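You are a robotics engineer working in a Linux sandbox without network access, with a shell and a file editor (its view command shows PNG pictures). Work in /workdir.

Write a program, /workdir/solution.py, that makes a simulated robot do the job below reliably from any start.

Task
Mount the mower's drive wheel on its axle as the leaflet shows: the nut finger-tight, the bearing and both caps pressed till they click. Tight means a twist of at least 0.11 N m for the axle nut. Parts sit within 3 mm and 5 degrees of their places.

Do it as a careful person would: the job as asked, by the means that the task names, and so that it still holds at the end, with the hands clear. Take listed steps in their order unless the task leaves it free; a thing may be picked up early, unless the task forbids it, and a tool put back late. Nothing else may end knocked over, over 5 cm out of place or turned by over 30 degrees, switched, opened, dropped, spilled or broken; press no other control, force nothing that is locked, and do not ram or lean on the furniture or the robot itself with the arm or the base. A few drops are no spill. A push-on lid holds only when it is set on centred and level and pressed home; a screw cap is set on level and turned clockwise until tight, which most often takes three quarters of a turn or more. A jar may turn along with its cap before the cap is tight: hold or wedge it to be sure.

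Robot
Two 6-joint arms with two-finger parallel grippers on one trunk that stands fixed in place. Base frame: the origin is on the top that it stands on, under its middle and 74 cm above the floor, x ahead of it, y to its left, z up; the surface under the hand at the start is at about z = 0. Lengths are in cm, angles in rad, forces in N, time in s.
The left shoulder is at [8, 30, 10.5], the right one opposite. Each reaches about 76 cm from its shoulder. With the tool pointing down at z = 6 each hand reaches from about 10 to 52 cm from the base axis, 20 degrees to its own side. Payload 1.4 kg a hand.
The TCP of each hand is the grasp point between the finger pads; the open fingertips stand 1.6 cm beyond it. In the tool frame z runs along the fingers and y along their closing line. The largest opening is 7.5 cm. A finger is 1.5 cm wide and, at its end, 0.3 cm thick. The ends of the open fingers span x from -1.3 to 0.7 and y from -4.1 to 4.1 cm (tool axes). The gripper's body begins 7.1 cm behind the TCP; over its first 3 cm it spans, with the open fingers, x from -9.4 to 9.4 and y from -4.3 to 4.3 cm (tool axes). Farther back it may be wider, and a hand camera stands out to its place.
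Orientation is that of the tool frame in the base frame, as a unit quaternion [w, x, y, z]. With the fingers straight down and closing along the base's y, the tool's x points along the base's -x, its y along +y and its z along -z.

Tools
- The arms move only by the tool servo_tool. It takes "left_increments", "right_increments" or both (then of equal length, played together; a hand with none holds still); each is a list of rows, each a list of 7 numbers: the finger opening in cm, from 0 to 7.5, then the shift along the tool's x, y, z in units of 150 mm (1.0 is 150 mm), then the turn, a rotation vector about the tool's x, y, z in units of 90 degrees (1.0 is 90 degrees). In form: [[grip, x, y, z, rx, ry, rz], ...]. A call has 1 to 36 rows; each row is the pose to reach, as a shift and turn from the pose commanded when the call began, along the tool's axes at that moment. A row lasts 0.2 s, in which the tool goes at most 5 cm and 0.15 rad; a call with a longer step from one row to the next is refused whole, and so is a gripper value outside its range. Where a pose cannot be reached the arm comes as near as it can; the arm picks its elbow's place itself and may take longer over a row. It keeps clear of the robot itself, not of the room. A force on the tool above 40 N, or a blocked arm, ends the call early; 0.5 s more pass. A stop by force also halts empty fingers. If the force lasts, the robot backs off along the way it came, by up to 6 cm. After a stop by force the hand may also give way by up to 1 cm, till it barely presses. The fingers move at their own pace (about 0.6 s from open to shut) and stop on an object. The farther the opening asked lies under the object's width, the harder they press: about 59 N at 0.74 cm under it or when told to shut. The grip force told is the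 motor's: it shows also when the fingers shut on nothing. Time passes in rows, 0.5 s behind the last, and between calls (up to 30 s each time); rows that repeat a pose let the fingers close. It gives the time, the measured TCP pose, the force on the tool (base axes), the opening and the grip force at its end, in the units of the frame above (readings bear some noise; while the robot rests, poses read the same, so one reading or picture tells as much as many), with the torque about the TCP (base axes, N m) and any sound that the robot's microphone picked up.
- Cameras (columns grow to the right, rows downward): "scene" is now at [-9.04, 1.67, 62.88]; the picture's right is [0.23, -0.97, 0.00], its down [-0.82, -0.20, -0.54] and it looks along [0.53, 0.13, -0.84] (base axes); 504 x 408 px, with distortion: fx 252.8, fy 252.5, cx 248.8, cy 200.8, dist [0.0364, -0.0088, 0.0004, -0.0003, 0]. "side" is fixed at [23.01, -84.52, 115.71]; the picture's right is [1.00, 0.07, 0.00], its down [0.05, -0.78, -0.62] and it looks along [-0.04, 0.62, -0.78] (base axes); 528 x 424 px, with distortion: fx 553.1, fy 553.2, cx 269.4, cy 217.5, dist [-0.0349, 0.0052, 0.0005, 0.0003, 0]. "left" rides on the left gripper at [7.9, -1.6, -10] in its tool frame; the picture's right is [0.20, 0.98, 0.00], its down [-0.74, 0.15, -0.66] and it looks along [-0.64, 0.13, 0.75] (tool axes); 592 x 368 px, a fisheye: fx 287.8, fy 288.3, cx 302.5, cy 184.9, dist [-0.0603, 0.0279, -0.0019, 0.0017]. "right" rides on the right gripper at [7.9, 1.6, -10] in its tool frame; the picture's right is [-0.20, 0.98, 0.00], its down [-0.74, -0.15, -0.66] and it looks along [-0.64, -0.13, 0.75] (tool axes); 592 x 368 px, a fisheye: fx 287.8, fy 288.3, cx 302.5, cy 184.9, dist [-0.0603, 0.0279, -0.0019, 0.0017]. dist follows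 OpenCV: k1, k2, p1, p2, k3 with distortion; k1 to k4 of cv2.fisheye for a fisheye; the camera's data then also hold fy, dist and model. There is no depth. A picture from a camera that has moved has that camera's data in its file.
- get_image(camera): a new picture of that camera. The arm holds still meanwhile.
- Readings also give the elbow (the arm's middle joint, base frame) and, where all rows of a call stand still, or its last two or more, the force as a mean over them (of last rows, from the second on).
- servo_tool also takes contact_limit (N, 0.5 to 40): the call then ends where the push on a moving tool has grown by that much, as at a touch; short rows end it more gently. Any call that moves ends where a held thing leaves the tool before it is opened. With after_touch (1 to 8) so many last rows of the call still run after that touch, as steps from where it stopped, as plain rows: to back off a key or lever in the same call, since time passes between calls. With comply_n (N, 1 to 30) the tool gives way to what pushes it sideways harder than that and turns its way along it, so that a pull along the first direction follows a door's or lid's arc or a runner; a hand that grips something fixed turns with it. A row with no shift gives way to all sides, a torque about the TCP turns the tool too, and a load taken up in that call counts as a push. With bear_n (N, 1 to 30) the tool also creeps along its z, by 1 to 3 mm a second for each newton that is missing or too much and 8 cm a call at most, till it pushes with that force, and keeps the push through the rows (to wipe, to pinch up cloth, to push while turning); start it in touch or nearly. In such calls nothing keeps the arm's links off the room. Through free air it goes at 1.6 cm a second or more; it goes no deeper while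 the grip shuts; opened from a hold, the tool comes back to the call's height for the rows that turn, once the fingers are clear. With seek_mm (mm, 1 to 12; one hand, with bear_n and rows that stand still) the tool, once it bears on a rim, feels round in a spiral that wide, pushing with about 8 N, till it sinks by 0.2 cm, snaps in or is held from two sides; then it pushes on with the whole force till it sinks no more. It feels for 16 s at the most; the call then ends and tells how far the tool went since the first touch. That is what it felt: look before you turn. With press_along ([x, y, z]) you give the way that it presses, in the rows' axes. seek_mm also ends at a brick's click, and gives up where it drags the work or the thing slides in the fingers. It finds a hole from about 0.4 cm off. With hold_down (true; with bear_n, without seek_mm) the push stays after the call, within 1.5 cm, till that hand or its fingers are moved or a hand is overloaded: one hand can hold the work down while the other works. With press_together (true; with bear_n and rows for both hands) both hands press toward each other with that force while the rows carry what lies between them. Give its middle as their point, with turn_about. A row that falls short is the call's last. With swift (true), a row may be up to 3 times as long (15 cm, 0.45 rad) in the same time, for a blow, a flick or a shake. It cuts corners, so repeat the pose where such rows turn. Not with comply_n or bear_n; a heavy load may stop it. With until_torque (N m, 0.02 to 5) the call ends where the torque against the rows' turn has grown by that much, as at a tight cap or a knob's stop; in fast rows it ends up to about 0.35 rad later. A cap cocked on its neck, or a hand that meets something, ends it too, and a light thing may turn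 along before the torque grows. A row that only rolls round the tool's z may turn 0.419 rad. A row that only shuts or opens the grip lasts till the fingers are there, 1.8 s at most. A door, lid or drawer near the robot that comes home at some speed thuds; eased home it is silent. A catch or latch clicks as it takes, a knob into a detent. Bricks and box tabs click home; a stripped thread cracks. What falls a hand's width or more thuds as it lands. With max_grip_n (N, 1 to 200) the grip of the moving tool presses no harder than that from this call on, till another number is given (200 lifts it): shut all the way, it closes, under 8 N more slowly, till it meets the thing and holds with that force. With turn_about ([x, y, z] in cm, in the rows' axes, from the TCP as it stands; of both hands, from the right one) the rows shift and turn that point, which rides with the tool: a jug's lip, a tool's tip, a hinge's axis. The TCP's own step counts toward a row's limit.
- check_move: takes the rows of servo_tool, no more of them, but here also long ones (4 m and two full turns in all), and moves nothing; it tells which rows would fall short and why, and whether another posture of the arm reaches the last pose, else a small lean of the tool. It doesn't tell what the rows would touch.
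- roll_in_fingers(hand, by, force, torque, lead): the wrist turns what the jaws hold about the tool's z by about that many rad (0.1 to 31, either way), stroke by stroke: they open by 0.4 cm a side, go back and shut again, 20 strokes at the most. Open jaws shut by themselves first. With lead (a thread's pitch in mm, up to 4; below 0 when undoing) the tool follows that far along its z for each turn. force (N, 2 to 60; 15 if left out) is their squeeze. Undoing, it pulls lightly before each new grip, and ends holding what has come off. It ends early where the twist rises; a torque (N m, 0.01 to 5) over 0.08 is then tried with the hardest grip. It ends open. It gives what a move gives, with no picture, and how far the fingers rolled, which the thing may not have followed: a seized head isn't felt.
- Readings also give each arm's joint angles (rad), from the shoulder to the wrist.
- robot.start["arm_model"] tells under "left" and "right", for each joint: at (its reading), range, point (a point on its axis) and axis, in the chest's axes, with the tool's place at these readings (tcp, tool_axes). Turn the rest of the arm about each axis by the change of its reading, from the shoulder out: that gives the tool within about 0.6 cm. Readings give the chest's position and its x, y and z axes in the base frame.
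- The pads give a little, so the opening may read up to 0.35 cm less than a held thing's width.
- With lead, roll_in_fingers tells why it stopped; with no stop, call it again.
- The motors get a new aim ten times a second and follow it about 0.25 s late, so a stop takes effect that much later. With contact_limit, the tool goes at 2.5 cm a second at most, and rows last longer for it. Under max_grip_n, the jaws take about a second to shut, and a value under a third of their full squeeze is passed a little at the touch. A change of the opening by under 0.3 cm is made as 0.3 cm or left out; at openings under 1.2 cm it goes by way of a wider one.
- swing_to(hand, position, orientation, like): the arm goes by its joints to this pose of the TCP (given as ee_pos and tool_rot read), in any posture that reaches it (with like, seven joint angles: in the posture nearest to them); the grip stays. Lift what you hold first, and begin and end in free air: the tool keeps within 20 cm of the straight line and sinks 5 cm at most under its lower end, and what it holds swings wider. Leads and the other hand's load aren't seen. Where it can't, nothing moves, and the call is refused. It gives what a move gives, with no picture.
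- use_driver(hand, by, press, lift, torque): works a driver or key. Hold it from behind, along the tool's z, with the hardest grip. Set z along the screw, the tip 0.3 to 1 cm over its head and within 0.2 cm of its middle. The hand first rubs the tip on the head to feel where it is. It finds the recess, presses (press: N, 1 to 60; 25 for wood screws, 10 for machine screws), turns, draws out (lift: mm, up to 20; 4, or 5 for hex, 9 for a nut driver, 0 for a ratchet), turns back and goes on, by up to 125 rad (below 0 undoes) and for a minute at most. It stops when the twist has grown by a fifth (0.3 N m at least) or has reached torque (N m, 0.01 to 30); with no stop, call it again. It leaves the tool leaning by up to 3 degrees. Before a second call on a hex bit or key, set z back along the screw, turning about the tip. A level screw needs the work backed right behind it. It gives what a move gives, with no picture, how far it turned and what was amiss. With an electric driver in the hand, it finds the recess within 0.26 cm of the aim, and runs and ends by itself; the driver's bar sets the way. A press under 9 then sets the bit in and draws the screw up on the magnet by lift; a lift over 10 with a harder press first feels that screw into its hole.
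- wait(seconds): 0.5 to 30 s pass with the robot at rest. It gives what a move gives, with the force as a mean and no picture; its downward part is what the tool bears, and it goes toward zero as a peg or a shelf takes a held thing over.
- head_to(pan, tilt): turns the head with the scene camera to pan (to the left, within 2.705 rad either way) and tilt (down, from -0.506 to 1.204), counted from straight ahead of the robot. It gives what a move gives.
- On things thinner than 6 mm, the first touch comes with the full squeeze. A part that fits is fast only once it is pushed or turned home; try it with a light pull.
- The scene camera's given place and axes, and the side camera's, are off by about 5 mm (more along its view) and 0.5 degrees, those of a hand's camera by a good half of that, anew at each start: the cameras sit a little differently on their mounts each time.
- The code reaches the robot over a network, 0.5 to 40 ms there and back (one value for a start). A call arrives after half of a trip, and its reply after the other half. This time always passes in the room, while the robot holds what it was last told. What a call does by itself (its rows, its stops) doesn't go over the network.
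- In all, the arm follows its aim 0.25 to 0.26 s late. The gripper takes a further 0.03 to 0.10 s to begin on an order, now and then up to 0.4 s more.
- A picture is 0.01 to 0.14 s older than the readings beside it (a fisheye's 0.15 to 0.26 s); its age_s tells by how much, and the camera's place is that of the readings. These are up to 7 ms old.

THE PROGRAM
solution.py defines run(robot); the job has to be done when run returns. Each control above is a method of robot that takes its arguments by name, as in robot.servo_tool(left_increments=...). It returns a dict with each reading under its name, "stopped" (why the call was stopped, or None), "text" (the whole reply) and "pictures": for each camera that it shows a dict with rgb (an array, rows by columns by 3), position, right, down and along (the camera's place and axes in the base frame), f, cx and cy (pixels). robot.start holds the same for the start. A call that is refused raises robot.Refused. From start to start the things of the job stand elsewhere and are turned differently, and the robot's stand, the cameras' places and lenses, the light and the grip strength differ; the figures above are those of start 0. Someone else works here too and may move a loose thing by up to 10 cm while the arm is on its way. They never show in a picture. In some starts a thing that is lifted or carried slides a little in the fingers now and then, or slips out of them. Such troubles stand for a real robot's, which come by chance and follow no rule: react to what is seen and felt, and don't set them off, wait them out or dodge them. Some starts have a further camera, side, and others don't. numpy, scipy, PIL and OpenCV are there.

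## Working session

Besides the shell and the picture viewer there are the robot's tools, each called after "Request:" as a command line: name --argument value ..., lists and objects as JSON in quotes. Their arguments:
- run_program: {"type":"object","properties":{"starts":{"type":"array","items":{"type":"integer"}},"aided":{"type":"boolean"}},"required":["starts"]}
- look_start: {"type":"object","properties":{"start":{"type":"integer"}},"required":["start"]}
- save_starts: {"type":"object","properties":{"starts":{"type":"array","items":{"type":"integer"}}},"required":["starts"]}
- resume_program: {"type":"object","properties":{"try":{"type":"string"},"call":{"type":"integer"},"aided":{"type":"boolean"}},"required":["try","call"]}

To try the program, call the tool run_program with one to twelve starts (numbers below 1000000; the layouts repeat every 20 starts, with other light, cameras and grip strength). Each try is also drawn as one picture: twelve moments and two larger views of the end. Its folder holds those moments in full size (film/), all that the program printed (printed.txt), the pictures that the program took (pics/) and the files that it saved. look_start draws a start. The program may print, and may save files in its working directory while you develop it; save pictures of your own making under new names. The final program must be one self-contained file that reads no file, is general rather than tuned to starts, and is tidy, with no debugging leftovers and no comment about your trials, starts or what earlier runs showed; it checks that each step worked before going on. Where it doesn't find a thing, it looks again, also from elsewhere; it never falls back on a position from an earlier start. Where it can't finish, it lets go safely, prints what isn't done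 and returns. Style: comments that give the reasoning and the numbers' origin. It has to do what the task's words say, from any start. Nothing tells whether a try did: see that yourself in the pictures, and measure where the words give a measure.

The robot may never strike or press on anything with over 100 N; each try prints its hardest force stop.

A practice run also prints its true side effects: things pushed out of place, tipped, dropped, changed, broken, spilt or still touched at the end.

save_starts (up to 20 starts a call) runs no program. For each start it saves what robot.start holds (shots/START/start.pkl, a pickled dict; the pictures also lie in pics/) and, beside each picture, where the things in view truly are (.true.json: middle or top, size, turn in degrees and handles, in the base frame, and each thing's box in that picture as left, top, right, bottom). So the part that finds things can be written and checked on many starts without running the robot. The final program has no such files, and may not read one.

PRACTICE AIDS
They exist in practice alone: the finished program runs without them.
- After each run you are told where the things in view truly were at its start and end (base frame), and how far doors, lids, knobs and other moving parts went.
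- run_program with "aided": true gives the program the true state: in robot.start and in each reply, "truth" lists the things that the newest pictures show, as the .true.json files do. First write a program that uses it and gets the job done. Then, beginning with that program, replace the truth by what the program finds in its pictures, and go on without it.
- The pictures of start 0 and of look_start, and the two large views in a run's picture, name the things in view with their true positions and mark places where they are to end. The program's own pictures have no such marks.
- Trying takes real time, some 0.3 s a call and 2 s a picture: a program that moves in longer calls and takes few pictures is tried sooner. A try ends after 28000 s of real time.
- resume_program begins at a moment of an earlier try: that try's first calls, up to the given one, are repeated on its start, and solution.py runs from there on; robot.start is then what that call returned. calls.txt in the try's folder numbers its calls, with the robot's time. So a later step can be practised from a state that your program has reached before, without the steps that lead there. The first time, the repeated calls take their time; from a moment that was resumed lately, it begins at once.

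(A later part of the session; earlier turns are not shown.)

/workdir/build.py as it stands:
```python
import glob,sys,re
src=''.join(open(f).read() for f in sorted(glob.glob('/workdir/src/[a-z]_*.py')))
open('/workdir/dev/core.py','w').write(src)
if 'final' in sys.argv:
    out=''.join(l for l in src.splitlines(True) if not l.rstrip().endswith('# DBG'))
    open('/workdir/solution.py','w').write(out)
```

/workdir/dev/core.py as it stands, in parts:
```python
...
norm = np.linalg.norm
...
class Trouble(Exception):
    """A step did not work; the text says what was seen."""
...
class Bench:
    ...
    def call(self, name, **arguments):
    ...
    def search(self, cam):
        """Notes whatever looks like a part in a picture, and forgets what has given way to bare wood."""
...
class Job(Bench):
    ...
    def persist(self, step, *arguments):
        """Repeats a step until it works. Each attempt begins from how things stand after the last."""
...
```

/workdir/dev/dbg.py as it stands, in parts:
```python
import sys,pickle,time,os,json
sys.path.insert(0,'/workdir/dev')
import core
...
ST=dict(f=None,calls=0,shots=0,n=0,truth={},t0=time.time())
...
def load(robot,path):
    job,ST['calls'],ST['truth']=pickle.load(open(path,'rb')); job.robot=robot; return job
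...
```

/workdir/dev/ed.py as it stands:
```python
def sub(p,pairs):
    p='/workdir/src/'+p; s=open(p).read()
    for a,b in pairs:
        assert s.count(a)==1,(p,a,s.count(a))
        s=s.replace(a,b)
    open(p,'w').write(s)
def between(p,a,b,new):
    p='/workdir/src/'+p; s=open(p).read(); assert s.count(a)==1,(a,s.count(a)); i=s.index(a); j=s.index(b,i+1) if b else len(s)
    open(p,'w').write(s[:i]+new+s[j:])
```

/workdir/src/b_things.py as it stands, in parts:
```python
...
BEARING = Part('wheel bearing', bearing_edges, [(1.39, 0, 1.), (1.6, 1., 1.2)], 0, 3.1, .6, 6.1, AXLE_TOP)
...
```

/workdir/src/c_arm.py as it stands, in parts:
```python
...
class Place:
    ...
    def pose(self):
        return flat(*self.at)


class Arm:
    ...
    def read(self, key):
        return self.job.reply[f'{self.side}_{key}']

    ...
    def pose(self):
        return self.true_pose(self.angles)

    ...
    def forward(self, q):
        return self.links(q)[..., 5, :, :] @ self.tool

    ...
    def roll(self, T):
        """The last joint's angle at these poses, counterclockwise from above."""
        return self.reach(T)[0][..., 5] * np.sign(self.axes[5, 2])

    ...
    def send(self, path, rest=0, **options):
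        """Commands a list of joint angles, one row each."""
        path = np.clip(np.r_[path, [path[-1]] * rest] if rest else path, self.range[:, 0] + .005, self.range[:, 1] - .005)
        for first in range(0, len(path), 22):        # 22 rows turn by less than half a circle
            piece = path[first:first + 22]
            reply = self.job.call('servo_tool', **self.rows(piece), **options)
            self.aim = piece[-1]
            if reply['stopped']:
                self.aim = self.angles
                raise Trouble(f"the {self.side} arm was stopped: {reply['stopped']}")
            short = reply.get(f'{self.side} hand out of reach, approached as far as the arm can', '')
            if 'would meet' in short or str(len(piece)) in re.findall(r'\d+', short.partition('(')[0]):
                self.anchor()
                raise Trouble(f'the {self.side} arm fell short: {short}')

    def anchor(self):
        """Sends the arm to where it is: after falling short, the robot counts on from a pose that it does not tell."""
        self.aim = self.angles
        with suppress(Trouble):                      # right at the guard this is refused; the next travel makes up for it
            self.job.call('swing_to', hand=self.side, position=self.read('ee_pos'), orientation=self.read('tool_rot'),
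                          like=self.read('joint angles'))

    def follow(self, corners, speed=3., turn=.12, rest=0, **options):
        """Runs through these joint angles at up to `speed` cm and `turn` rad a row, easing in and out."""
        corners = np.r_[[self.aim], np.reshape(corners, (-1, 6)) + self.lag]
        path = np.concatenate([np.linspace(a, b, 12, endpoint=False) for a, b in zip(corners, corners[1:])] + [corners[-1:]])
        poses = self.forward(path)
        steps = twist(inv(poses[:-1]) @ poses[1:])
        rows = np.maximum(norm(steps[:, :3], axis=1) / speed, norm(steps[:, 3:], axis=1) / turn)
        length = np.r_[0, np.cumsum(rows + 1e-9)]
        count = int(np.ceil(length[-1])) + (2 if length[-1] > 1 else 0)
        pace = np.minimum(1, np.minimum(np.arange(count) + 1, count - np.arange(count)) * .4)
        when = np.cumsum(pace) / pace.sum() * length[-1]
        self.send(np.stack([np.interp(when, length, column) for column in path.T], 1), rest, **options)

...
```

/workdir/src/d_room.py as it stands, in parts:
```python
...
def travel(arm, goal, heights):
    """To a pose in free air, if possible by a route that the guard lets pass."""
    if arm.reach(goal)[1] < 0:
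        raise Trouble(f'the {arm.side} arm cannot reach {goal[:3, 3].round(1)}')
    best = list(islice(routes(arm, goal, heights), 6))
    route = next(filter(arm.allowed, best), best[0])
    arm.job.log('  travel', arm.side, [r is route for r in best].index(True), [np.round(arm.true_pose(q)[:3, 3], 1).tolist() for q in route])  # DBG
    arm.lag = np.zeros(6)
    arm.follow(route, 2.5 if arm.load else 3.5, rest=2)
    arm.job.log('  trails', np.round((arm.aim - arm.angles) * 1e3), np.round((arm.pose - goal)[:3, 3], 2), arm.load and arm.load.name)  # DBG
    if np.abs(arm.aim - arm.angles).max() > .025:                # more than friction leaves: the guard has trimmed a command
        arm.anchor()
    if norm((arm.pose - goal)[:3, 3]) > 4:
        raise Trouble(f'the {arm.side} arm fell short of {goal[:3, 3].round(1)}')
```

```bash
cd /workdir && cat > /tmp/e.py <<'E'
import sys; sys.path.insert(0,'/workdir/dev')
from ed import *
between('c_arm.py',"    def anchor(self):","    def follow(",'''    def anchor(self, q):
        """Commands a pose outright: once its guard has trimmed a row, the robot counts on from a pose that it does not tell."""
        self.aim, pose = q, self.forward(q)
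        with suppress(Trouble):                      # right at the guard this is refused; the next travel makes up for it
            self.job.call('swing_to', hand=self.side, position=pose[:3, 3].tolist(), like=self.read('joint angles'),
                          orientation=np.roll(Rotation.from_matrix(pose[:3, :3]).as_quat(), 1).tolist())

''')
sub('c_arm.py',[("                self.anchor()\n","                self.anchor(self.angles)\n")])
between('d_room.py',"    if np.abs(arm.aim - arm.angles).max() > .025:",None,'''    if norm((arm.pose - goal)[:3, 3]) > 4:
        arm.anchor(arm.angles)
        raise Trouble(f'the {arm.side} arm fell short of {goal[:3, 3].round(1)}')
    if np.abs(arm.aim - arm.angles).max() > .025:                # more than friction leaves, so a row may have been trimmed
        arm.anchor(arm.aim)
''')
E
python3 /tmp/e.py && python3 build.py && tail -12 src/d_room.py && cat > solution.py <<'E'
import sys
sys.path.insert(0,'/workdir/dev')
from dbg import *
ST['limit']=1500
def run(robot):
    job=load(robot,'/workdir/runs/050_start1059/state_before_wheel_bearing.pkl')
    job.persist(job.mount,BEARING)
    job.persist(job.withdraw)
E
grep -H "force on the tool passed" runs/0[345]*/printed.txt | cut -c1-170; ls -d runs/0[345]*/ | wc -l; sed -n 1,157p src/b_things.py | grep -n -i -A3 "SHIELD = "
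```

```text
        raise Trouble(f'the {arm.side} arm cannot reach {goal[:3, 3].round(1)}')
    best = list(islice(routes(arm, goal, heights), 6))
    route = next(filter(arm.allowed, best), best[0])
    arm.job.log('  travel', arm.side, [r is route for r in best].index(True), [np.round(arm.true_pose(q)[:3, 3], 1).tolist() for q in route])  # DBG
    arm.lag = np.zeros(6)
    arm.follow(route, 2.5 if arm.load else 3.5, rest=2)
    arm.job.log('  trails', np.round((arm.aim - arm.angles) * 1e3), np.round((arm.pose - goal)[:3, 3], 2), arm.load and arm.load.name)  # DBG
    if norm((arm.pose - goal)[:3, 3]) > 4:
        arm.anchor(arm.angles)
        raise Trouble(f'the {arm.side} arm fell short of {goal[:3, 3].round(1)}')
    if np.abs(arm.aim - arm.angles).max() > .025:                # more than friction leaves, so a row may have been trimmed
        arm.anchor(arm.aim)
runs/034_start19/printed.txt:Trouble: the left arm was stopped: stopped in row 4 (left hand): the force on the tool passed its limit at 44 N (the readings are from after 
runs/042_start15/printed.txt:Trouble: the right arm was stopped: stopped in row 2 (right hand): the force on the tool passed its limit at 40 N (the readings are from afte
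runs/042_start15/printed.txt:Trouble: the right arm was stopped: stopped in row 2 (right hand): the force on the tool passed its limit at 40 N (the readings are from afte
runs/042_start17/printed.txt:Trouble: the right arm was stopped: stopped in row 2 (right hand): the force on the tool passed its limit at 52 N (the readings are from afte
runs/045_start15/printed.txt:Trouble: the left arm was stopped: stopped in row 2 (left hand): the force on the tool passed its limit at 40 N (the readings are from after 
runs/053_start1065/printed.txt:Trouble: the left arm was stopped: stopped in row 1 (left hand): the force on the tool passed its limit at 40 N (the readings are from afte
164
106:SHIELD = Part('dust shield', shield_edges, [(7.2, 0, .2), (1.21, .2, 1.6)], 2 * np.pi, 2.42, .45, ARM_TOP, AXLE_TOP)
107-GEAR = Part('pinion gear', gear_edges, [(1.5, 0, 1.4)], 2 * np.pi / 13, 2.6, .35, 2.58, SHAFT_TOP, SHAFT_X)
108-PINION_CAP = Part('pinion cap', pinion_cap_edges, [(.95, 0, 1.)], 0, 1.9, .25, 4.0, SHAFT_TOP, SHAFT_X)
109-WHEEL = Wheel('drive wheel', wheel_edges, [(9.9, 0, 2.86), (2.55, 2.86, 3.35), (2.1, 3.35, 4.4)], 0, 4.2, 3.68, 2.7, AXLE_TOP - 1.17)
```

Request:
resume_program --try "050_start1059" --call 440

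```text
start 1059: the program ran to its end; ended at 716 s after 118 calls; force stops 0; side effects: none; picture: runs/054_start1059/film.png
truly, at the start (base frame, cm): dust shield middle [31.2, -10.9, 0.8], turned -60.0 degrees; pinion gear middle [17.4, 0.5, 0.7], turned 73.0 degrees; drive wheel middle [26.4, 45.4, 2.2], turned 130.0 degrees; pinion cap middle [32.9, 4.7, 0.5], turned 175.0 degrees; wheel bearing middle [0.9, -9.8, 0.6], turned 141.0 degrees; axle nut middle [8.9, -5.5, 0.6], turned -29.0 degrees; hub cap middle [34.2, -29.0, 1.5], turned -150.0 degrees; wheel leaflet middle [54.7, 15.3, 13.3], turned -92.0 degrees; hank of rope middle [59.0, -33.0, 4.4], turned -84.0 degrees; carburetor middle [30.7, -49.5, 2.6], turned -102.0 degrees; insulator block middle [20.7, -49.3, 0.7], turned -82.0 degrees; spacer plate middle [33.5, -60.0, 1.6], turned -90.0 degrees; carburetor gasket middle [27.0, -60.0, 1.5], turned -90.0 degrees; gasket stand middle [27.0, -60.0, 0.7], turned -90.0 degrees; port gasket middle [20.5, -60.0, 1.5], turned -90.0 degrees; paint can middle [56.0, 64.0, 7.9], turned -70.0 degrees
truly, at the end (base frame, cm): drive wheel middle [21.5, 16.0, 4.9], turned 42.0 degrees; wheel bearing middle [21.5, 16.0, 6.7], turned 5.0 degrees; axle nut middle [8.9, -5.5, 0.6], turned -29.0 degrees; hub cap middle [34.2, -29.0, 1.5], turned -150.0 degrees; insulator block middle [20.7, -49.3, 0.7], turned -82.0 degrees; port gasket middle [20.5, -60.0, 1.5], turned -90.0 degrees; carburetor gasket middle [27.0, -60.0, 1.5], turned -90.0 degrees; gasket stand middle [27.0, -60.0, 0.7], turned -90.0 degrees; carburetor middle [30.7, -49.5, 2.6], turned -102.0 degrees; spacer plate middle [33.5, -60.0, 1.6], turned -90.0 degrees
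Trouble: the right arm fell short: row 6 (row 6: the arm would meet the robot's body; short by 0.1 cm and 0.07 rad)
```

```bash
cd /workdir && grep -e trails -e travel -e swing -e settled -e lower -e SHORT -e TROUBLE runs/054_start1059/log.txt | cut -c1-170 | sed -n 8,24p; for r in 042_start15 042_start17 045_start15 034_start19; do echo == $r; grep -v -e calibrate -e "  fit " runs/$r/log.txt | grep -B4 -m1 "force on the tool" | cut -c1-150; done
```

```text
[463 600s]   travel right 0 [[2.5, -9.5, 5.9]]
[464 605s]   trails [ -6. -11.  10.  -1. -15.  -6.] [0.1  0.21 0.08] None
[470 605s]   travel right 0 [[2.5, -9.5, 4.5]]
[471 608s]   trails [ -7.  -4.   7.   3. -14.  -6.] [0.06 0.24 0.13] None
[473 611s]   settled 1 [-0.06  0.07 -0.11  0.03 -0.07 -0.45] lag [ -5.7  -5.7   9.6   2.4 -11.9  -3.5]
[480 617s]   settled 4 [ 0.06  0.05  0.17 -0.2   0.16 -0.31] lag [ 17.1  21.3  23.9 -25.5  -2.5 -11.2]
[486 621s]   travel right 0 [[2.5, -9.6, 5.3], [12.0, -9.9, 15.5], [14.7, -1.0, 4.9]]
[487 626s]   trails [ 23.  19.  31. -43.  10. -13.] [ 0.42 -0.04  1.17] wheel bearing
[488 627s]    call swing_to {'hand': 'right', 'position': [13.719423560915189, -1.432743664994458, 5.204556352158285], 'like': [1.281, -0.216, 0.0, 2.32, 0.473, 1.557, 0.
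[490 628s]   lower 1.30 at [ 0.16 -0.09  1.28 -0.32 -0.5  -0.09] F [0.3, 2.7, 0.8]
[491 630s]   lower 0.60 at [-0.02  0.05  0.73  0.18  0.17 -0.16] F [-0.8, 0.7, 1.8]
[492 632s]   lower -0.30 at [-0.   -0.01 -0.13  0.2   0.24  0.02] F [0.1, -0.6, 1.9]
[495 635s]   travel right 0 [[13.7, -4.1, 8.0], [11.2, -49.3, 15.0], [11.2, -49.3, 15.0]]
[497 642s]   trails [ -3.  13. -12.   6.   2.  -4.] [ 0.07  0.19 -0.03] None
[502 642s]   travel left 0 [[11.2, 49.3, 15.0], [13.6, 4.1, 12.0], [14.7, 0.3, 5.9]]
[504 650s]   trails [ 3.  6. 16. -8.  3. -1.] [ 0.1  -0.3   0.58] None
[510 650s]   travel left 0 [[14.9, 0.2, 4.5]]
== 042_start15
[1014 1982s] TRUTH axle nut [34.3, 22.8, 6.1] 40.0 0 [5.5, 6.7]
[1014 1982s] TROUBLE axle nut the axle nut does not stand upright yet
[1014 1982s]   travel right 63 [[38.7, -80.7, 12.0]]
[1016 1987s]   travel right 36 [[38.7, -80.7, 12.0], [38.7, -80.7, 19.0], [38.7, -80.7, 15.0]]
[1018 1994s]    call servo_tool {} stopped: stopped in row 2 (right hand): the force on the tool passed its limit at 40 N (the readings are from after
== 042_start17
[849 1781s]   candidate [ 46.8 -62.7   1.5] 0.2 [0.5  0.61 0.46]
[850 1781s] choose fallen wheel bearing 777 right False lean 0
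[850 1781s]   travel right 62 [[34.7, -52.4, 12.0], [29.3, -54.7, 12.0], [34.1, -59.8, 6.3]]
[853 1814s]   settled 1 [-0.06 -0.13 -0.21 -0.07 -0.11  0.19] lag [ -3.5  -0.   15.  -11.2  -0.2  -7.4]
[857 1819s]    call servo_tool {} stopped: stopped in row 2 (right hand): the force on the tool passed its limit at 52 N (the readings are from after 
== 045_start15
[288 439s]   lower 0.00 at [ 0.03  0.13  0.23  0.47 -0.44 -0.17] F [1.6, -0.6, 0.9]
[290 449s]    call servo_tool {'until_torque': 0.15} stopped: None {}
[290 449s]   stroke 0 120 [   0.1    -0.02    0.26    0.18   -0.27 -118.86] [2.3, -0.6, 3.7] [-0.15, 0.05, 0.1] 1.58 j5 -1.09 -10.0
[292 455s]   stroke 120 0 [ 0.27  0.04 -0.28 -0.31  0.1  -0.52] [3.3, -0.9, 0.7] [-0.02, 0.0, -0.04] 3.3 j5 0.72 13.0
[293 456s]    call servo_tool {} stopped: stopped in row 2 (left hand): the force on the tool passed its limit at 40 N (the readings are from after th
== 034_start19
[84 156s]   lower 5.14 at [ 0.12  0.01  5.23 -0.13 -0.19  0.18] F [0.1, -1.1, -0.1]
[85 158s]   lower 3.61 at [ 0.08 -0.01  4.89 -0.51 -0.65  0.08] F [1.1, -0.1, 11.1]
[86 160s]   lower 2.61 at [ 0.03 -0.06  4.68 -1.34 -1.27  0.16] F [-2.1, 3.3, 24.5]
[87 162s]   lower 2.31 at [-0.03  0.04  4.46 -1.32 -1.22  0.57] F [-4.4, 4.0, 34.9]
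[88 163s]    call servo_tool {} stopped: stopped in row 4 (left hand): the force on the tool passed its limit at 44 N (the readings are from after the
```

```bash
cd /workdir && python3 build.py final && python3 - <<'E'
import ast,re
s=open('solution.py').read(); t=ast.parse(s)
print(len(s.splitlines()),'lines; longest',max(map(len,s.splitlines())))
for pat in ('DBG',r'\.log\(',r'\.show\(',r'\.record\(',r'\.note\(',r'\.save\(','open\(','truth','pickle','imwrite','import os',r'\bstart \d',r'\btrial',r'\bruns?\b'):
    print(pat,[i+1 for i,l in enumerate(s.splitlines()) if re.search(pat,l)])
names=[n.name for n in ast.walk(t) if isinstance(n,(ast.FunctionDef,ast.ClassDef))]+[x.id for n in t.body if isinstance(n,ast.Assign) for tg in n.targets for x in ast.walk(tg) if isinstance(x,ast.Name)]
print('unused',[n for n in set(names) if len(re.findall(r'\b'+n+r'\b',s))<2])
E
python3 -m pyflakes solution.py 2>&1 | head; sed -n 58,425p solution.py
```

```text
1913 lines; longest 137
DBG []
\.log\( [871, 1095]
\.show\( []
\.record\( []
\.note\( []
\.save\( []
open\( []
truth []
pickle []
imwrite []
import os []
\bstart \d []
\btrial []
\bruns?\b [271, 562, 1402, 1898]
unused []
python3.13: No module named pyflakes


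def flat(x, y, yaw=0., z=0.):
    return frame((x, y, z), yaw * UP)


def raised(T, height):
    return frame(np.multiply.outer(height, UP)) @ T


def spun(T, angles):
    return T @ frame(turn=np.multiply.outer(angles, UP))


def yaw_of(T):
    return np.arctan2(T[..., 1, 0], T[..., 0, 0])


def wrap(angle):
    return (angle + np.pi) % (2 * np.pi) - np.pi


def ring(radius, z, count=16):
    a = np.arange(count) * 2 * np.pi / count
    return np.c_[radius * np.cos(a), radius * np.sin(a), np.full(count, z)]


def box(xs, ys, zs):
    return np.array([(x, y, z) for x in xs for y in ys for z in zs], float)


# ---------------------------------------------------------------- cameras

class Camera:
    """One picture with its lens and the pose it was taken from."""

    def __init__(self, picture):
        self.rgb = picture['rgb'].astype(np.float32)
        self.pose = frame(picture['position'], Rotation.from_matrix(
            np.array([picture['right'], picture['down'], picture['along']]).T).as_rotvec())
        self.focal = np.array([picture['f'], picture.get('fy', picture['f'])])
        self.centre = np.array([picture['cx'], picture['cy']])
        self.dist = np.array(picture['dist'])
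        self.fisheye = picture['model'] == 'fisheye'
        self.hidden = np.zeros(self.rgb.shape[:2], np.uint8)

    def project(self, points):
        X = (points - self.pose[:3, 3]) @ self.pose[:3, :3]
        k = self.dist
        if self.fisheye:
            r = np.hypot(X[..., 0], X[..., 1]) + 1e-9
            t = np.minimum(np.arctan2(r, X[..., 2]), 1.5)
            xy = X[..., :2] * (t * np.polyval([*k[::-1], 1], t * t) / r)[..., None]
        else:
            x, y = np.moveaxis((X[..., :2] / np.maximum(X[..., 2:], 1e-3)).clip(-9, 9), -1, 0)
            r2 = np.minimum(x * x + y * y, 4)
            d = np.polyval([k[4], k[1], k[0], 1], r2)
            xy = np.stack([x * d + 2 * k[2] * x * y + k[3] * (r2 + 2 * x * x),
                           y * d + k[2] * (r2 + 2 * y * y) + 2 * k[3] * x * y], -1)
        return xy * self.focal + self.centre

    def eye(self, T):
        """Where the camera is, in the frame of a thing."""
        return (inv(T) @ self.pose)[:3, 3]

    def cover(self, bodies):
        """The pixels that convex bodies (lists of points) cover."""
        mask = np.zeros_like(self.hidden)
        for points in bodies:
            way = points - self.pose[:3, 3]
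            ahead = way @ self.pose[:3, 2] > .2 * norm(way, axis=1)
            if ahead.any():
                cv2.fillConvexPoly(mask, cv2.convexHull(self.project(points[ahead]).round().astype(np.int32)), 1)
        return mask

    def hide(self, bodies):
        self.hidden |= self.cover(bodies)

    def sees(self, uv):
        rows, columns = self.hidden.shape
        u, v = np.moveaxis(uv.round().astype(int), -1, 0)
        inside = (u > 3) & (u < columns - 4) & (v > 3) & (v < rows - 4)
        if self.fisheye:                     # the lens's circle ends 60 degrees off its axis
            inside &= norm((uv - self.centre) / self.focal, axis=-1) < 0.97
        return inside & (self.hidden[v.clip(0, rows - 1), u.clip(0, columns - 1)] == 0)


def sample(image, uv, how=cv2.INTER_LINEAR):
    uv = uv.astype(np.float32)
    return cv2.remap(image, uv[..., 0], uv[..., 1], how, borderMode=cv2.BORDER_REPLICATE)


# ---------------------------------------------------------------- edge models
# A model is a table of edge points: place, tangent, outward direction, and the colour by which
# the inside outshines the outside (all zero: any change of colour counts).

LIGHT = np.full(3, 1 / 3)
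DARK = -LIGHT
RED = np.array([1, -.7, -.3])
ORANGE = np.array([1., 0, -1])
BRASS = np.array([.2, .8, -1])
GREY = np.array([-1., 0, 1])
ANY = np.zeros(3)


def arc(radius, z, colour, count, middle=0., half=np.pi, at=(0, 0)):
    a = middle + half * (2 * (np.arange(count) + .5) / count - 1)
    out = np.c_[np.cos(a), np.sin(a), 0 * a]
    return np.c_[radius * out + (*at, z), np.cross(UP, out), out, np.tile(colour, (count, 1))]


def edge(a, b, out, colour, count):
    a, b = np.array(a, float), np.array(b, float)
    points = a + np.outer((np.arange(count) + .5) / count, b - a)
    return np.c_[points, np.tile(np.r_[(b - a) / norm(b - a), out, colour], (count, 1))]


def flanks(radius, z0, z1, eye, colour, count, at=(0, 0)):
    """The two sides of an upright cylinder as seen from the eye."""
    way = eye[:2] - at
    half = np.arccos(min(radius / norm(way), .99))
    sides = []
    for a in np.arctan2(way[1], way[0]) + np.array([-half, half]):
        out = np.array([np.cos(a), np.sin(a), 0])
        sides.append(edge(radius * out + (*at, z0), radius * out + (*at, z1), out, colour, count))
    return np.concatenate(sides)


def near(radius, z, eye, colour, count, half=1.3):
    return arc(radius, z, colour, count, np.arctan2(eye[1], eye[0]), half)


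def far(radius, z, eye, colour, count, half=1.4):
    return near(radius, z, -eye, colour, count, half)


def image_edges(cam, T, model):
    """Pixel, unit tangent and outward unit normal of each model point."""
    uv = cam.project(put(T, model[:, :3]))
    along = cam.project(put(T, model[:, :3] + .01 * model[:, 3:6])) - uv
    out = cam.project(put(T, model[:, :3] + .01 * model[:, 6:9])) - uv
    along /= norm(along, axis=1, keepdims=True) + 1e-12
    normal = np.c_[along[:, 1], -along[:, 0]]
    return uv, along, normal * np.sign((normal * out).sum(1, keepdims=True))


def contrast(step, colour):
    """How strongly a step in colour (last axis) speaks for edges of these colours."""
    return np.where(colour.any(-1), (step * colour).sum(-1), norm(step, axis=-1) / 1.7)


def measure(cam, T, model, reach):
    """Finds each model edge within `reach` pixels, to a fraction of a pixel."""
    uv, along, normal = image_edges(cam, T, model)
    s = np.arange(-reach - 1, reach + 1.01, .5)
    line = uv[:, None] + s[:, None] * normal[:, None]
    profile = sum(sample(cam.rgb, line + k * along[:, None], cv2.INTER_CUBIC) for k in (-.8, 0, .8)) / 3
    step = contrast(profile[:, :-2] - profile[:, 2:], model[:, None, 9:])
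    mid = step[:, 1:-1]
    peaks = np.where((mid >= step[:, :-2]) & (mid >= step[:, 2:]), mid * np.exp(-.5 * (s[2:-2] / reach) ** 2), -1)
    best, each = peaks.argmax(1), np.arange(len(model))
    a, b, c = (step[each, best + k] for k in range(3))
    offset = s[best + 2] + .25 * (a - c) / np.minimum(a - 2 * b + c, -1e-6)
    seen = cam.sees(uv)
    return uv + offset[:, None] * normal, normal, seen, seen & (peaks.max(1) > 0) & (b > 2), b


def strengths(cam, T, model, shifts, blur):
    """The mean edge strength (0 to 1) under a model, for each of many shifts (base frame)."""
    smooth = cv2.GaussianBlur(cam.rgb, (0, 0), blur)
    _, _, normal = image_edges(cam, T, model)
    uv = cam.project(put(T, model[:, :3]) + shifts[:, None])
    step = sample(smooth, uv - .5 * normal) - sample(smooth, uv + .5 * normal)
    return (np.tanh(contrast(step, model[:, 9:]) / 5) * cam.sees(uv)).mean(1)


def scan(cam, T, model, shifts, blur=1.2):
    """The best of these shifts: its strength and the pose."""
    score = strengths(cam, T, model, shifts, blur)
    return score.max(), frame(shifts[score.argmax()]) @ T


def lattice(reach, step, heights=(0.,)):
    a = np.arange(-reach, reach + 1e-6, step)
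    return np.stack(np.meshgrid(a, a, heights), -1).reshape(-1, 3)


class Fit:
    """A model laid on a picture. `spread` says how far each of the six coordinates may give."""

    def __init__(self, cam, edges, T, spread, reaches=(4, 3, 2, 1.5)):
        x, stiffness = np.zeros(6), np.diag(1 / np.asarray(spread, float) ** 2)
        steps = nudge(1e-4 * np.r_[np.zeros((1, 6)), np.eye(6)])
        for reach in reaches:
            model = edges(cam.eye(T @ nudge(x)))
            found, normal, seen, good, strength = measure(cam, T @ nudge(x), model, reach)
            for _ in range(3):
                self.pose = T @ nudge(x)
                misses = ((cam.project(put(self.pose @ steps, model[:, :3])) - found) * normal).sum(-1)
                miss, slope = misses[0], (misses[1:] - misses[0]).T / 1e-4
                # Edges are good to half a pixel; those that miss by more count less and less.
                weight = good / (1 + (3 * miss / reach) ** 2) / .5
                self.slope, self.miss = slope * weight[:, None], miss * weight
                x = x - np.linalg.solve(self.slope.T @ self.slope + stiffness,
                                        self.slope.T @ self.miss + stiffness @ x)
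        self.agree = good & (np.abs(miss) < .8)
        self.seen = seen.mean()
        self.share = self.agree.sum() / max(seen.sum(), 1)
        self.merit = (self.agree * np.tanh(strength / 8) - .3 * seen).sum()        # to compare different models


# ---------------------------------------------------------------- the things of the job
# All sizes were measured from pictures of the parts. Each thing's frame stands on its underside,
# on its axis; the base's x runs from the axle to the drive shaft.

BOARD_TOP = 1.8
ARM_TOP = BOARD_TOP + .48            # the red arm that carries axle and shaft
AXLE_TOP = BOARD_TOP + 6.72
THREAD = 1.22                        # its length; under it the axle is thicker
SHAFT_TOP = BOARD_TOP + 2.59
SHAFT_X = 5.0
BOARD_X, BOARD_Y = (-3.994, 8.354), (-12.948, 9.382)


def base_edges(eye):
    (x0, x1), (y0, y1), z, shaft = BOARD_X, BOARD_Y, BOARD_TOP, (SHAFT_X, 0)
    rows = [edge((x0, y0, z), (x0, y1, z), (-1, 0, 0), LIGHT, 30), edge((x1, y0, z), (x1, y1, z), (1, 0, 0), LIGHT, 30),
            edge((x0, y0, z), (x1, y0, z), (0, -1, 0), LIGHT, 16), edge((x0, y1, z), (x1, y1, z), (0, 1, 0), LIGHT, 16),
            arc(2.0, ARM_TOP, RED, 20, np.pi, np.pi / 2), arc(2.4, ARM_TOP, RED, 20, 0, np.pi / 2, shaft),
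            flanks(.6, ARM_TOP + .5, AXLE_TOP - 1.6, eye, ANY, 8), axle_tip_edges(eye),
            flanks(.58, ARM_TOP + .3, SHAFT_TOP - .3, eye, ANY, 5, shaft)]
    rows += [arc(.394, z + .07, (-1, 0, .6), 12, at=(x, y)) for x in (-2.91, 7.27) for y in (-11.87, 8.304)]
    # The lever's detent holes lie on a circle round the shaft.
    rows += [arc(.323, z, DARK, 12, at=(SHAFT_X + 8.6 * np.cos(a), 8.6 * np.sin(a)))
             for a in rad([-73.9, -83.9, -111.9, -121.9, -131.9])]
    return np.concatenate(rows)


def axle_tip_edges(eye):
    return np.concatenate([arc(.4, AXLE_TOP, ANY, 16), flanks(.5, AXLE_TOP - .9, AXLE_TOP - .3, eye, ANY, 3)])


def shield_edges(eye):
    return np.concatenate([arc(7.2, .2, GREY + DARK, 60), arc(.665, .2, LIGHT - GREY, 16, at=(SHAFT_X, 0)),
                           arc(.652, 1.59, DARK, 14), near(1.21, 1.59, eye, LIGHT, 16), near(1.21, .2, eye, DARK, 16)])


def gear_edges(eye):
    rows = [arc(.6, 1.4, DARK, 16)]
    for a in np.arange(13) * 2 * np.pi / 13:
        out, side = np.array([np.cos(a), np.sin(a), 0]), np.array([-np.sin(a), np.cos(a), 0])
        rows += [edge(1.15 * out + s * .192 * side + 1.4 * UP, 1.45 * out + s * .125 * side + 1.4 * UP, s * side, ANY, 2)
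                 for s in (-1, 1)]
        rows.append(arc(1.5, 1.4, ANY, 1, a))
    return np.concatenate(rows)


def pinion_cap_edges(eye):
    return np.concatenate([far(.935, .87, eye, ORANGE, 16), near(.935, 0, eye, ORANGE, 16, 1.4),
                           flanks(.935, .2, .7, eye, ORANGE, 3)])


def wheel_edges(eye):
    return np.concatenate([arc(7.272, 4.1, LIGHT, 48), far(6.848, 4.07, eye, DARK, 30, 2.), arc(2.095, 4.27, ANY, 24),
                           arc(1.44, 4.28, DARK, 20), far(.642, 3.38, eye, DARK, 10, 1.5), near(2.49, 3.31, eye, ANY, 12),
                           near(2.54, 2.86, eye, ANY, 12), near(2.108, 3.39, eye, ANY, 12)])


def bearing_edges(eye):
    """The black seal counts most, as the steel rim hardly shows against the wheel's hub."""
    return np.concatenate([far(1.61, 1.14, eye, ANY, 18, 1.7), near(1.61, 1.08, eye, ANY, 12), arc(1.194, 1.2, DARK, 40),
                           arc(.86, 1.2, LIGHT, 30), arc(.64, 1.2, ANY, 16), near(1.39, 0, eye, ANY, 10, 1.)])


def nut_edges(eye):
    rows = [arc(.535, 1.2, ANY, 14), near(1.12, .15, eye, BRASS, 16, 1.7)]
    for a in np.arange(6) * np.pi / 3:
        out, side = np.array([np.cos(a), np.sin(a), 0]), np.array([-np.sin(a), np.cos(a), 0])
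        middle = .848 * out + 1.15 * UP
        rows.append(edge(middle - .39 * side, middle + .39 * side, out, ANY, 3))
    return np.concatenate(rows)


def hub_cap_edges(eye):
    return np.concatenate([far(2.495, 2.66, eye, RED, 24), near(2.495, 0, eye, RED, 24, 1.4),
                           flanks(2.495, .4, 2.2, eye, RED, 8)])


class Part:
    def __init__(self, name, edges, shape, repeat, width, tips, seat, entry, x=0.):
        self.name, self.edges = name, edges
        self.upright, self.tumbled, self.slant = self, False, np.eye(4)      # see Fallen
        self.shape = shape                   # stacked cylinders: (radius, from z, to z)
        self.repeat = repeat                 # turn after which it looks the same (0: round)
        self.width, self.tips = width, tips  # width where it is gripped, height of the fingertips there
        self.opening = min(7.5, width + 2.2)
        self.seat = seat                     # height of its underside when mounted
        self.place = frame((x, 0, seat))     # ... and its pose on the base
        self.entry = entry - seat            # how far over its seat it begins to slide on
        self.radius, self.height = max(s[0] for s in shape), max(s[2] for s in shape)
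        self.clearance = self.height - tips + .7                             # how far up from the grip the fingertips clear it

    def bodies(self, T, margin=0.):
        return [put(T, np.r_[ring(r + margin, z0, 24), ring(r + margin, z1, 24)]) for r, z0, z1 in self.shape]


class Wheel(Part):
    def bodies(self, T, margin=0.):
        """Its face lies 1.5 cm under hub and rim. The rim comes in pieces, as bodies are convex."""
        inner, outer = ring(6.8, 4.4 + margin, 24), ring(9.9 + margin, 4.4 + margin, 24)
        rim = [np.r_[inner[[i - 1, i]], outer[[i - 1, i]], outer[[i - 1, i]] * (1, 1, 0)] for i in range(24)]
        return super().bodies(T, margin) + [put(T, piece) for piece in rim]


SHIELD = Part('dust shield', shield_edges, [(7.2, 0, .2), (1.21, .2, 1.6)], 2 * np.pi, 2.42, .45, ARM_TOP, AXLE_TOP)
GEAR = Part('pinion gear', gear_edges, [(1.5, 0, 1.4)], 2 * np.pi / 13, 2.6, .35, 2.58, SHAFT_TOP, SHAFT_X)
PINION_CAP = Part('pinion cap', pinion_cap_edges, [(.95, 0, 1.)], 0, 1.9, .25, 4.0, SHAFT_TOP, SHAFT_X)
WHEEL = Wheel('drive wheel', wheel_edges, [(9.9, 0, 2.86), (2.55, 2.86, 3.35), (2.1, 3.35, 4.4)], 0, 4.2, 3.68, 2.7, AXLE_TOP - 1.17)
BEARING = Part('wheel bearing', bearing_edges, [(1.39, 0, 1.), (1.6, 1., 1.2)], 0, 3.1, .6, 6.1, AXLE_TOP)
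NUT = Part('axle nut', nut_edges, [(1.1, 0, .2), (.88, .2, 1.2)], np.pi / 3, 1.65, .58, 7.37, AXLE_TOP)
HUB_CAP = Part('hub cap', hub_cap_edges, [(2.5, 0, 2.9)], 0, 5.0, 1.2, 6.1, 6.97)
PARTS = [SHIELD, GEAR, PINION_CAP, WHEEL, BEARING, NUT, HUB_CAP]      # in the leaflet's order
PUSH_FITS = [PINION_CAP, BEARING, HUB_CAP]

# ---------------------------------------------------------------- the gripper (tool frame)

TIP = 1.55                           # the fingertips stand this far beyond the TCP
# Cuts through a finger: z, least x, greatest x, thickness outward from its pad.
FINGER_CUTS = [(TIP, -.6, .65, .3), (-1.3, -3.3, .65, .8), (-3.6, -5.6, .7, 1.75), (-6.5, -9.6, .7, 3.9)]
FINGER_COLOUR = np.array([-1., -.1, .4])


def finger_edges(opening):
    rows = []
    for s in (-1, 1):
        def at(x, y, z):
            return x, s * (opening / 2 + y), z
        rows += [edge(at(.6, .295, 1.3), at(.6, .634, -.6), (0, s, 0), FINGER_COLOUR, 10),
                 edge(at(.6, .788, -1.3), at(.6, 1.742, -3.6), (0, s, 0), FINGER_COLOUR, 12),
                 edge(at(-.65, -.042, 1.3), at(-3.4, .113, -1.5), (0, -s, 0), FINGER_COLOUR, 14),
                 edge(at(.5, 0, TIP), at(-.3, 0, TIP), (0, -s, 0), FINGER_COLOUR, 5),
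                 edge(at(.6, .06, 1.512), at(.6, .2, 1.512), UP, FINGER_COLOUR, 3)]
    return np.concatenate(rows)


def slab(cut0, cut1, step):
    """Points on the sides of a body between two rectangles (z, x0, x1, y0, y1)."""
    points = []
    for z, x0, x1, y0, y1 in np.linspace(cut0, cut1, 2 + int(abs(cut1[0] - cut0[0]) / step)):
        xs, ys = (np.linspace(a, b, 2 + int(abs(b - a) / step)) for a, b in ((x0, x1), (y0, y1)))
        points += [(x, y, z) for x in xs for y in (y0, y1)] + [(x, y, z) for x in (x0, x1) for y in ys[1:-1]]
    return np.array(points)


def finger_bodies(opening, margin=0.):
    bodies = []
    for s in (-1, 1):
        cuts = [(z + margin, x0 - margin, x1 + margin, s * (opening / 2 - margin), s * (opening / 2 + y + margin))
                for z, x0, x1, y in FINGER_CUTS]
        bodies += [slab(a, b, 1.1) for a, b in zip(cuts, cuts[1:])]
    return bodies


PALM = slab((-7., -9.6, 1., -5.5, 5.5), (-10., -9.6, 1., -5.5, 5.5), 2.5)
WRIST = np.r_[slab((-7.1, 1., 9.4, -4.3, 4.3), (-10., 1., 9.4, -4.3, 4.3), 3.1),      # with the camera
              slab((-14., -8.4, 0., -4., 4.), (-24., -8.4, 0., -4., 4.), 5.1)]

<stdin>:4: SyntaxWarning: invalid escape sequence '\('
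```

```bash
cd /workdir && cat src/e_finding.py
```

```text
# ---------------------------------------------------------------- finding things by their colour

STEP = 2 * CELL
GRID = np.stack(np.meshgrid(*(c + STEP * np.arange(n // 2) for c, n in zip(MAP_CORNER, MAP_SHAPE)), 0., indexing='ij'), -1)[:, :, 0]
# Each part's mean colour against the wood (see Plan), and how far that varies with view and gloss.
COLOURS = {SHIELD: ((-.21, -.20, -.45), (.04, .04, .15)), GEAR: ((-.17, -.15, -.3), (.05, .05, .25)),
           PINION_CAP: ((.3, .52, .25), (.13, .22, .22)), WHEEL: ((-.22, -.19, .53), (.05, .05, .22)),
           BEARING: ((-.17, -.14, .12), (.04, .04, .24)), NUT: ((0., .48, -.14), (.06, .17, .3)),
           HUB_CAP: ((1.05, -.21, -.15), (.25, .08, .4))}


def ramp(value, zero, one):
    return np.clip((value - zero) / (one - zero), 0, 1)


def mean_over(values, weights, inner, outer):
    """Weighted mean over a ring (radii in cm) round each cell, and the share of the ring that had weight."""
    a = STEP * np.arange(-int(outer / STEP) - 1, int(outer / STEP) + 2)
    r = np.hypot(a, a[:, None])
    kernel = ramp(r, outer + STEP / 2, outer - STEP / 2) * (ramp(r, inner - STEP / 2, inner + STEP / 2) if inner else 1)
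    kernel, weights = np.float32(kernel / kernel.sum()), np.float32(weights)
    share = cv2.filter2D(weights, -1, kernel)
    return cv2.filter2D(values * weights[..., None], -1, kernel) / np.maximum(share, .02)[..., None], share


def peaks(values, apart):
    return values >= cv2.dilate(np.float32(values), np.ones((2 * int(apart / STEP) + 1,) * 2)) - 1e-6


class Plan:
    """A picture laid flat on the bench.

    Colours are logarithms (red over green, green over blue, brightness) counted from those of the
    bare wood, which makes them independent of the light and of the camera's colour cast."""

    def __init__(self, cam, known=()):
        self.cam, self.eye = cam, cam.pose[:3, 3]
        light = np.log(cv2.GaussianBlur(cam.rgb, (0, 0), 1.2 if cam.fisheye else .6) + 4)
        tones = np.dstack([light[..., 0] - light[..., 1], light[..., 1] - light[..., 2], light.mean(-1)])
        uv = cam.project(GRID)
        self.seen = cam.sees(uv) & (norm(GRID - self.eye, axis=-1) < 2.6 * self.eye[2])
        self.seen &= sample(cam.cover(known), uv, cv2.INTER_NEAREST) == 0
        # The wood is the reddest large surface before the robot.
        ahead = sample(tones, uv)[self.seen & (norm(GRID - (10, 0, 0), axis=-1) < 62) & (GRID[..., 0] > -10)]
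        if len(ahead):
            tones -= np.median(ahead[ahead[:, 0] > np.percentile(ahead[:, 0], 90) - .15], axis=0)
        self.tones = sample(tones, uv)
        # Grey things and walls lie 0.2 under the wood in red; the pegboard is 0.2 yellower.
        red, yellow, _ = cv2.split(cv2.GaussianBlur(tones, (0, 0), 1.))
        pegboard = cv2.GaussianBlur((yellow - red).clip(-.2, .25), (0, 0), 2.5) > .105
        self.wood_pixels = np.uint8((red > -.125) & (red < .2) & (np.abs(yellow - red) < .2) & ~pegboard)
        self.wood = self.seen & (sample(self.wood_pixels, uv, cv2.INTER_NEAREST) > 0)

    def beneath(self, cell, height):
        """The place (x, y) of something this high that covers a cell."""
        return (self.eye + (cell - self.eye) * (1 - height / self.eye[2]))[..., :2]

    def spots(self, part):
        """Patches of the part's size and colour with wood round them, as (likeness, place)."""
        colour, give = np.array(COLOURS[part])
        height = part.height * (1 if part is WHEEL else .6)      # the wheel shows by its light top
        radius = part.radius / (1 - height / self.eye[2])
        inside, visible = mean_over(self.tones, self.seen, 0, .8 * radius)
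        clear = radius + .6 * part.height + .5
        around, wood = mean_over(self.tones, self.wood, clear, clear + 2)
        wood += .75 * (1 - mean_over(self.tones, self.seen, clear, clear + 2)[1])    # what is hidden may be wood
        seen, wanted = (inside - around) / give, colour / give
        strength = seen @ wanted / (wanted @ wanted)
        likeness = ramp(wood, .5, .97) * ramp(visible, .3, .85) * ramp(strength, .3, .6)
        likeness *= np.exp(-((seen - wanted) ** 2).sum(-1) / 10)
        found = peaks(strength * (likeness > .03), part.radius + 1) & (likeness > .03)
        spots = zip(likeness[found], self.beneath(GRID[found], height))
        return [self.wheel(*spot) if part is WHEEL else spot for spot in spots]

    def wheel(self, likeness, at):
        """The wheel seldom has bare wood all round it, so its edges decide: they score over 50, those of other things under 40."""
        pose = scan(self.cam, flat(*at), WHEEL.edges(self.cam.eye(flat(*at))), lattice(4.5, .3), 2)[1]
        fit = Fit(self.cam, WHEEL.edges, pose, np.r_[.5, .5, .3, rad([1, 1, .01])])
        return (np.tanh(fit.merit / 55), fit.pose[:2, 3]) if fit.merit > 40 else (likeness / 2, at)

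    def board(self):
        """The best fit of the base round the reddest patches: one of them is its arm."""
        red = mean_over(self.tones * self.seen[..., None], np.ones_like(self.seen), 0, 4.5)[0][..., 0]
        found = peaks(red, 5) & (red > .1)
        tries = []
        for middle in self.beneath(GRID[found][np.argsort(-red[found])[:4]], ARM_TOP):
            for yaw in rad(np.arange(0, 360, 4)):
                T = flat(*middle, yaw) @ flat(-SHAFT_X / 2, 0)
                tries.append(scan(self.cam, T, base_edges(self.cam.eye(T)), lattice(1.6, .4)))
        if tries:
            return Fit(self.cam, base_edges, max(tries, key=lambda t: t[0])[1], np.r_[1, 1, .01, rad([.05, .05, 3])], (3, 2, 1.5))


def map_clutter(plans, bodies):
    """How high the things on and round the bench may be, leaving out these known bodies.

    A ray that ends on wood met nothing on its way, so whatever stands on a cell ends under the
    lowest such ray. What is out of sight is taken to be free over a cell, and for a whole cell to
    be like the nearest one in sight."""
    levels = np.array([0, 1, 2, 3.5, 5, 7, 9, 12, 15, 19, 24, 30, 38, 50])
    seen, free = np.zeros((2, len(levels) - 1) + GRID.shape[:2], bool)
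    for plan in plans:
        # Small patches of wood colour are pictures on a leaflet or glints on a can.
        _, labels, sizes, _ = cv2.connectedComponentsWithStats(cv2.morphologyEx(plan.wood_pixels, cv2.MORPH_OPEN, np.ones((4, 4))))
        bare = np.uint8((labels > 0) & (sizes[labels, cv2.CC_STAT_AREA] > 500)) | plan.cam.cover(bodies)
        for k, z in enumerate(levels[:-1]):
            uv = plan.cam.project(GRID + z * UP)
            sees = plan.cam.sees(uv)
            seen[k] |= sees
            free[k] |= sees & (sample(bare, uv, cv2.INTER_NEAREST) > 0)
    heights = levels[np.logical_and.accumulate(seen & ~free).sum(0)]
    heights = heights[tuple(distance_transform_edt(~seen[0], return_distances=False, return_indices=True))]
    heights = cv2.morphologyEx(np.float32(heights), cv2.MORPH_OPEN, np.ones((2, 2)))       # drops specks of grain
    return heights.repeat(2, 0).repeat(2, 1)


# ---------------------------------------------------------------- parts that have fallen

# The small parts can tumble. For each: the colour of its outline, and its two ends as radius, height and
# radius of the dark middle.
TUMBLING = {GEAR: (ANY, (1.42, 0, .6), (1.42, 1.4, .6)), PINION_CAP: (ORANGE, (.92, 0, .64), (.92, .87, 0)),
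            BEARING: (ANY, (1.39, 0, 1.19), (1.6, 1.17, 1.19)), NUT: (BRASS, (1.1, 0, .53), (.88, 1.17, .53)),
            HUB_CAP: (RED, (2.48, 0, 2.17), (2.48, 2.68, 0))}
TILTS = (0, 27, 55, 82, 102, 127, 153, 180)      # degrees: on an end, leaning on something, or on the side, which may slope
LEANS = rad(np.arange(-38, 47, 4))       # how far the hand can tip over the bench before palm or camera touch it


def tumbled_edges(part, eye):
    """A small part from any side: its outline, and the rim and hole of the end that shows."""
    colour, *ends = TUMBLING[part]
    rows = [flanks(min(ends)[0], .2 * part.height, .75 * part.height, eye, colour, 6)]
    for (radius, z, hole), way in zip(ends, (-1, 1)):
        shows = way * (eye[2] - z) / norm(eye)
        rows.append(near(radius, z, eye, ANY if shows > .1 else colour, 14))
        if shows > .1:
            rows.append(far(radius, z, eye, colour, 14))
        if shows > .2 and hole:
            rows.append(arc(hole, z, DARK, 14))
    return np.concatenate(rows)


def grounded(part, pose):
    """The shift that sets a part at this pose down on the bench."""
    return frame(-np.concatenate(part.bodies(pose))[:, 2].min() * UP)


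def ways_to_lie(part, step):
    """Each way (edge model, pose) for a part to lie on the origin, turned in steps of so many degrees."""
    for tilt in TILTS if part in TUMBLING else (0, 9, 18, 28):           # the wide ones can only lean
        # A cap shows its underside only by the hole, so the rest of the model must be the same either way up.
        edges = partial(tumbled_edges, part) if tilt > 45 or part in (PINION_CAP, HUB_CAP) else part.edges
        for yaw in np.arange(0, 360, step if 45 < tilt < 135 else 45 if tilt % 180 else 100 if part.repeat else 360):
            T = flat(0, 0, rad(yaw)) @ frame(turn=(0, rad(tilt), 0)) @ frame(-part.height / 2 * UP)
            yield edges, grounded(part, T) @ T


def bedded(cams, part, edges, T, spots, supports):
    """These spots, each raised until a part that lies there in this way rests on something; and how well its edges show there."""
    points = np.concatenate(part.bodies(T, -.2))[::2]
    spots = np.c_[spots[:, :2], (supports[cells(points + spots[:, None])] - points[:, 2]).max(1)]
    middle = frame(spots[len(spots) // 2]) @ T
    return spots, sum(strengths(cam, middle, edges(cam.eye(middle)), spots - spots[len(spots) // 2], 1.5) for cam in cams)


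def likely_spots(cams, part, at, supports):
    """The few points within 10 cm of a place where a small part's outline shows best."""
    spots = lattice(10, .2) + at
    score = np.max([bedded(cams, part, *way, spots, supports)[1] for way in ways_to_lie(part, 30)], 0)
    best = peaks(score.reshape(101, 101), 5).ravel()
    return spots[best][np.argsort(-score[best])[:4]]


def make_out(cams, part, at, supports):
    """Tries every way for a part to lie near a point; gives the fits of the one that the pictures bear out best."""
    ways = []
    for edges, T in ways_to_lie(part, 15):
        if part in TUMBLING:
            spots, score = bedded(cams, part, edges, T, lattice(1., .1) + at, supports)
            start, shifts, blur = frame(spots[score.argmax()]) @ T, lattice(.6, .1), 1.2
        else:
            start, shifts, blur = flat(*at[:2]) @ T, lattice(6, .3, [0, 1.2, 2.4, 3.6]), 3
        ways.append([Fit(cam, edges, scan(cam, start, edges(cam.eye(start)), shifts, blur)[1], np.r_[[.2] * 3, rad([6, 6, 6])],
                         (4 * blur, 3 * blur, 2 * blur, 2, 1.5)) for cam in cams])
    return max(ways, key=merit)


def merit(fits):
    return np.mean([fit.merit for fit in fits])


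class Fallen(Part):
    """A part as it lies after a fall. Its frame is level, on the bench under the grip, with x toward the part's top."""

    def __init__(self, part, pose):
        points, grip = np.concatenate(part.bodies(pose)), put(pose, (part.tips + .3) * UP[None])[0]
        low, high, tumbled = points[:, 2].min(), points[:, 2].max(), pose[2, 2] < .7
        self.rests = Place(*grip[:2], np.arctan2(pose[1, 2], pose[0, 2]), spread=(1., 1., .2, .5))
        self.lie = inv(self.rests.pose) @ pose
        super().__init__('fallen ' + part.name, self.lying_edges, [(norm(points[:, :2] - grip[:2], axis=1).max(), low, high)], .2,
                         2. if part is NUT else part.width,      # the nut may be caught anywhere from its flats to its flange
                         max(low + .3, grip[2] - 1) if tumbled else grip[2] - .3, part.seat, 0)
        self.upright, self.tumbled, self.place = part, tumbled, part.place @ inv(self.lie)
        if not tumbled:                  # one that only leans is gripped along its own axis
            self.slant = self.lie @ frame((part.tips - self.tips) * UP)

    def lying_edges(self, eye):
        eye = put(inv(self.lie), eye[None])[0]
        model = tumbled_edges(self.upright, eye) if self.tumbled else self.upright.edges(eye)
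        return np.c_[put(self.lie, model[:, :3]), model[:, 3:6] @ self.lie[:3, :3].T, model[:, 6:9] @ self.lie[:3, :3].T, model[:, 9:]]

    def tilts(self, holds):
        """How far it is from upright when the hand that holds it so takes each of the LEANS."""
        return np.arccos(((holds @ self.lie)[..., :3, 2] @ grasp_pose(0, 0, LEANS)[:, 2, :3].T).clip(-1, 1))

    def righted(self, hold):
        """The held part and its hold anew, with the hand tipped so that it comes nearest to upright."""
        if not self.tumbled:
            return self.upright, hold @ self.lie
        tool = grasp_pose(0, 0, LEANS[self.tilts(hold).argmin()])
        tool = grounded(self.upright, tool @ hold @ self.lie) @ tool
        load = Fallen(self.upright, tool @ hold @ self.lie)
        return load, inv(tool) @ load.rests.pose
```

```bash
cd /workdir && cp solution.py dev/fallback4.py && md5sum solution.py
```

```text
bf5de106fef73563114fbc1efa378a7e  solution.py
```

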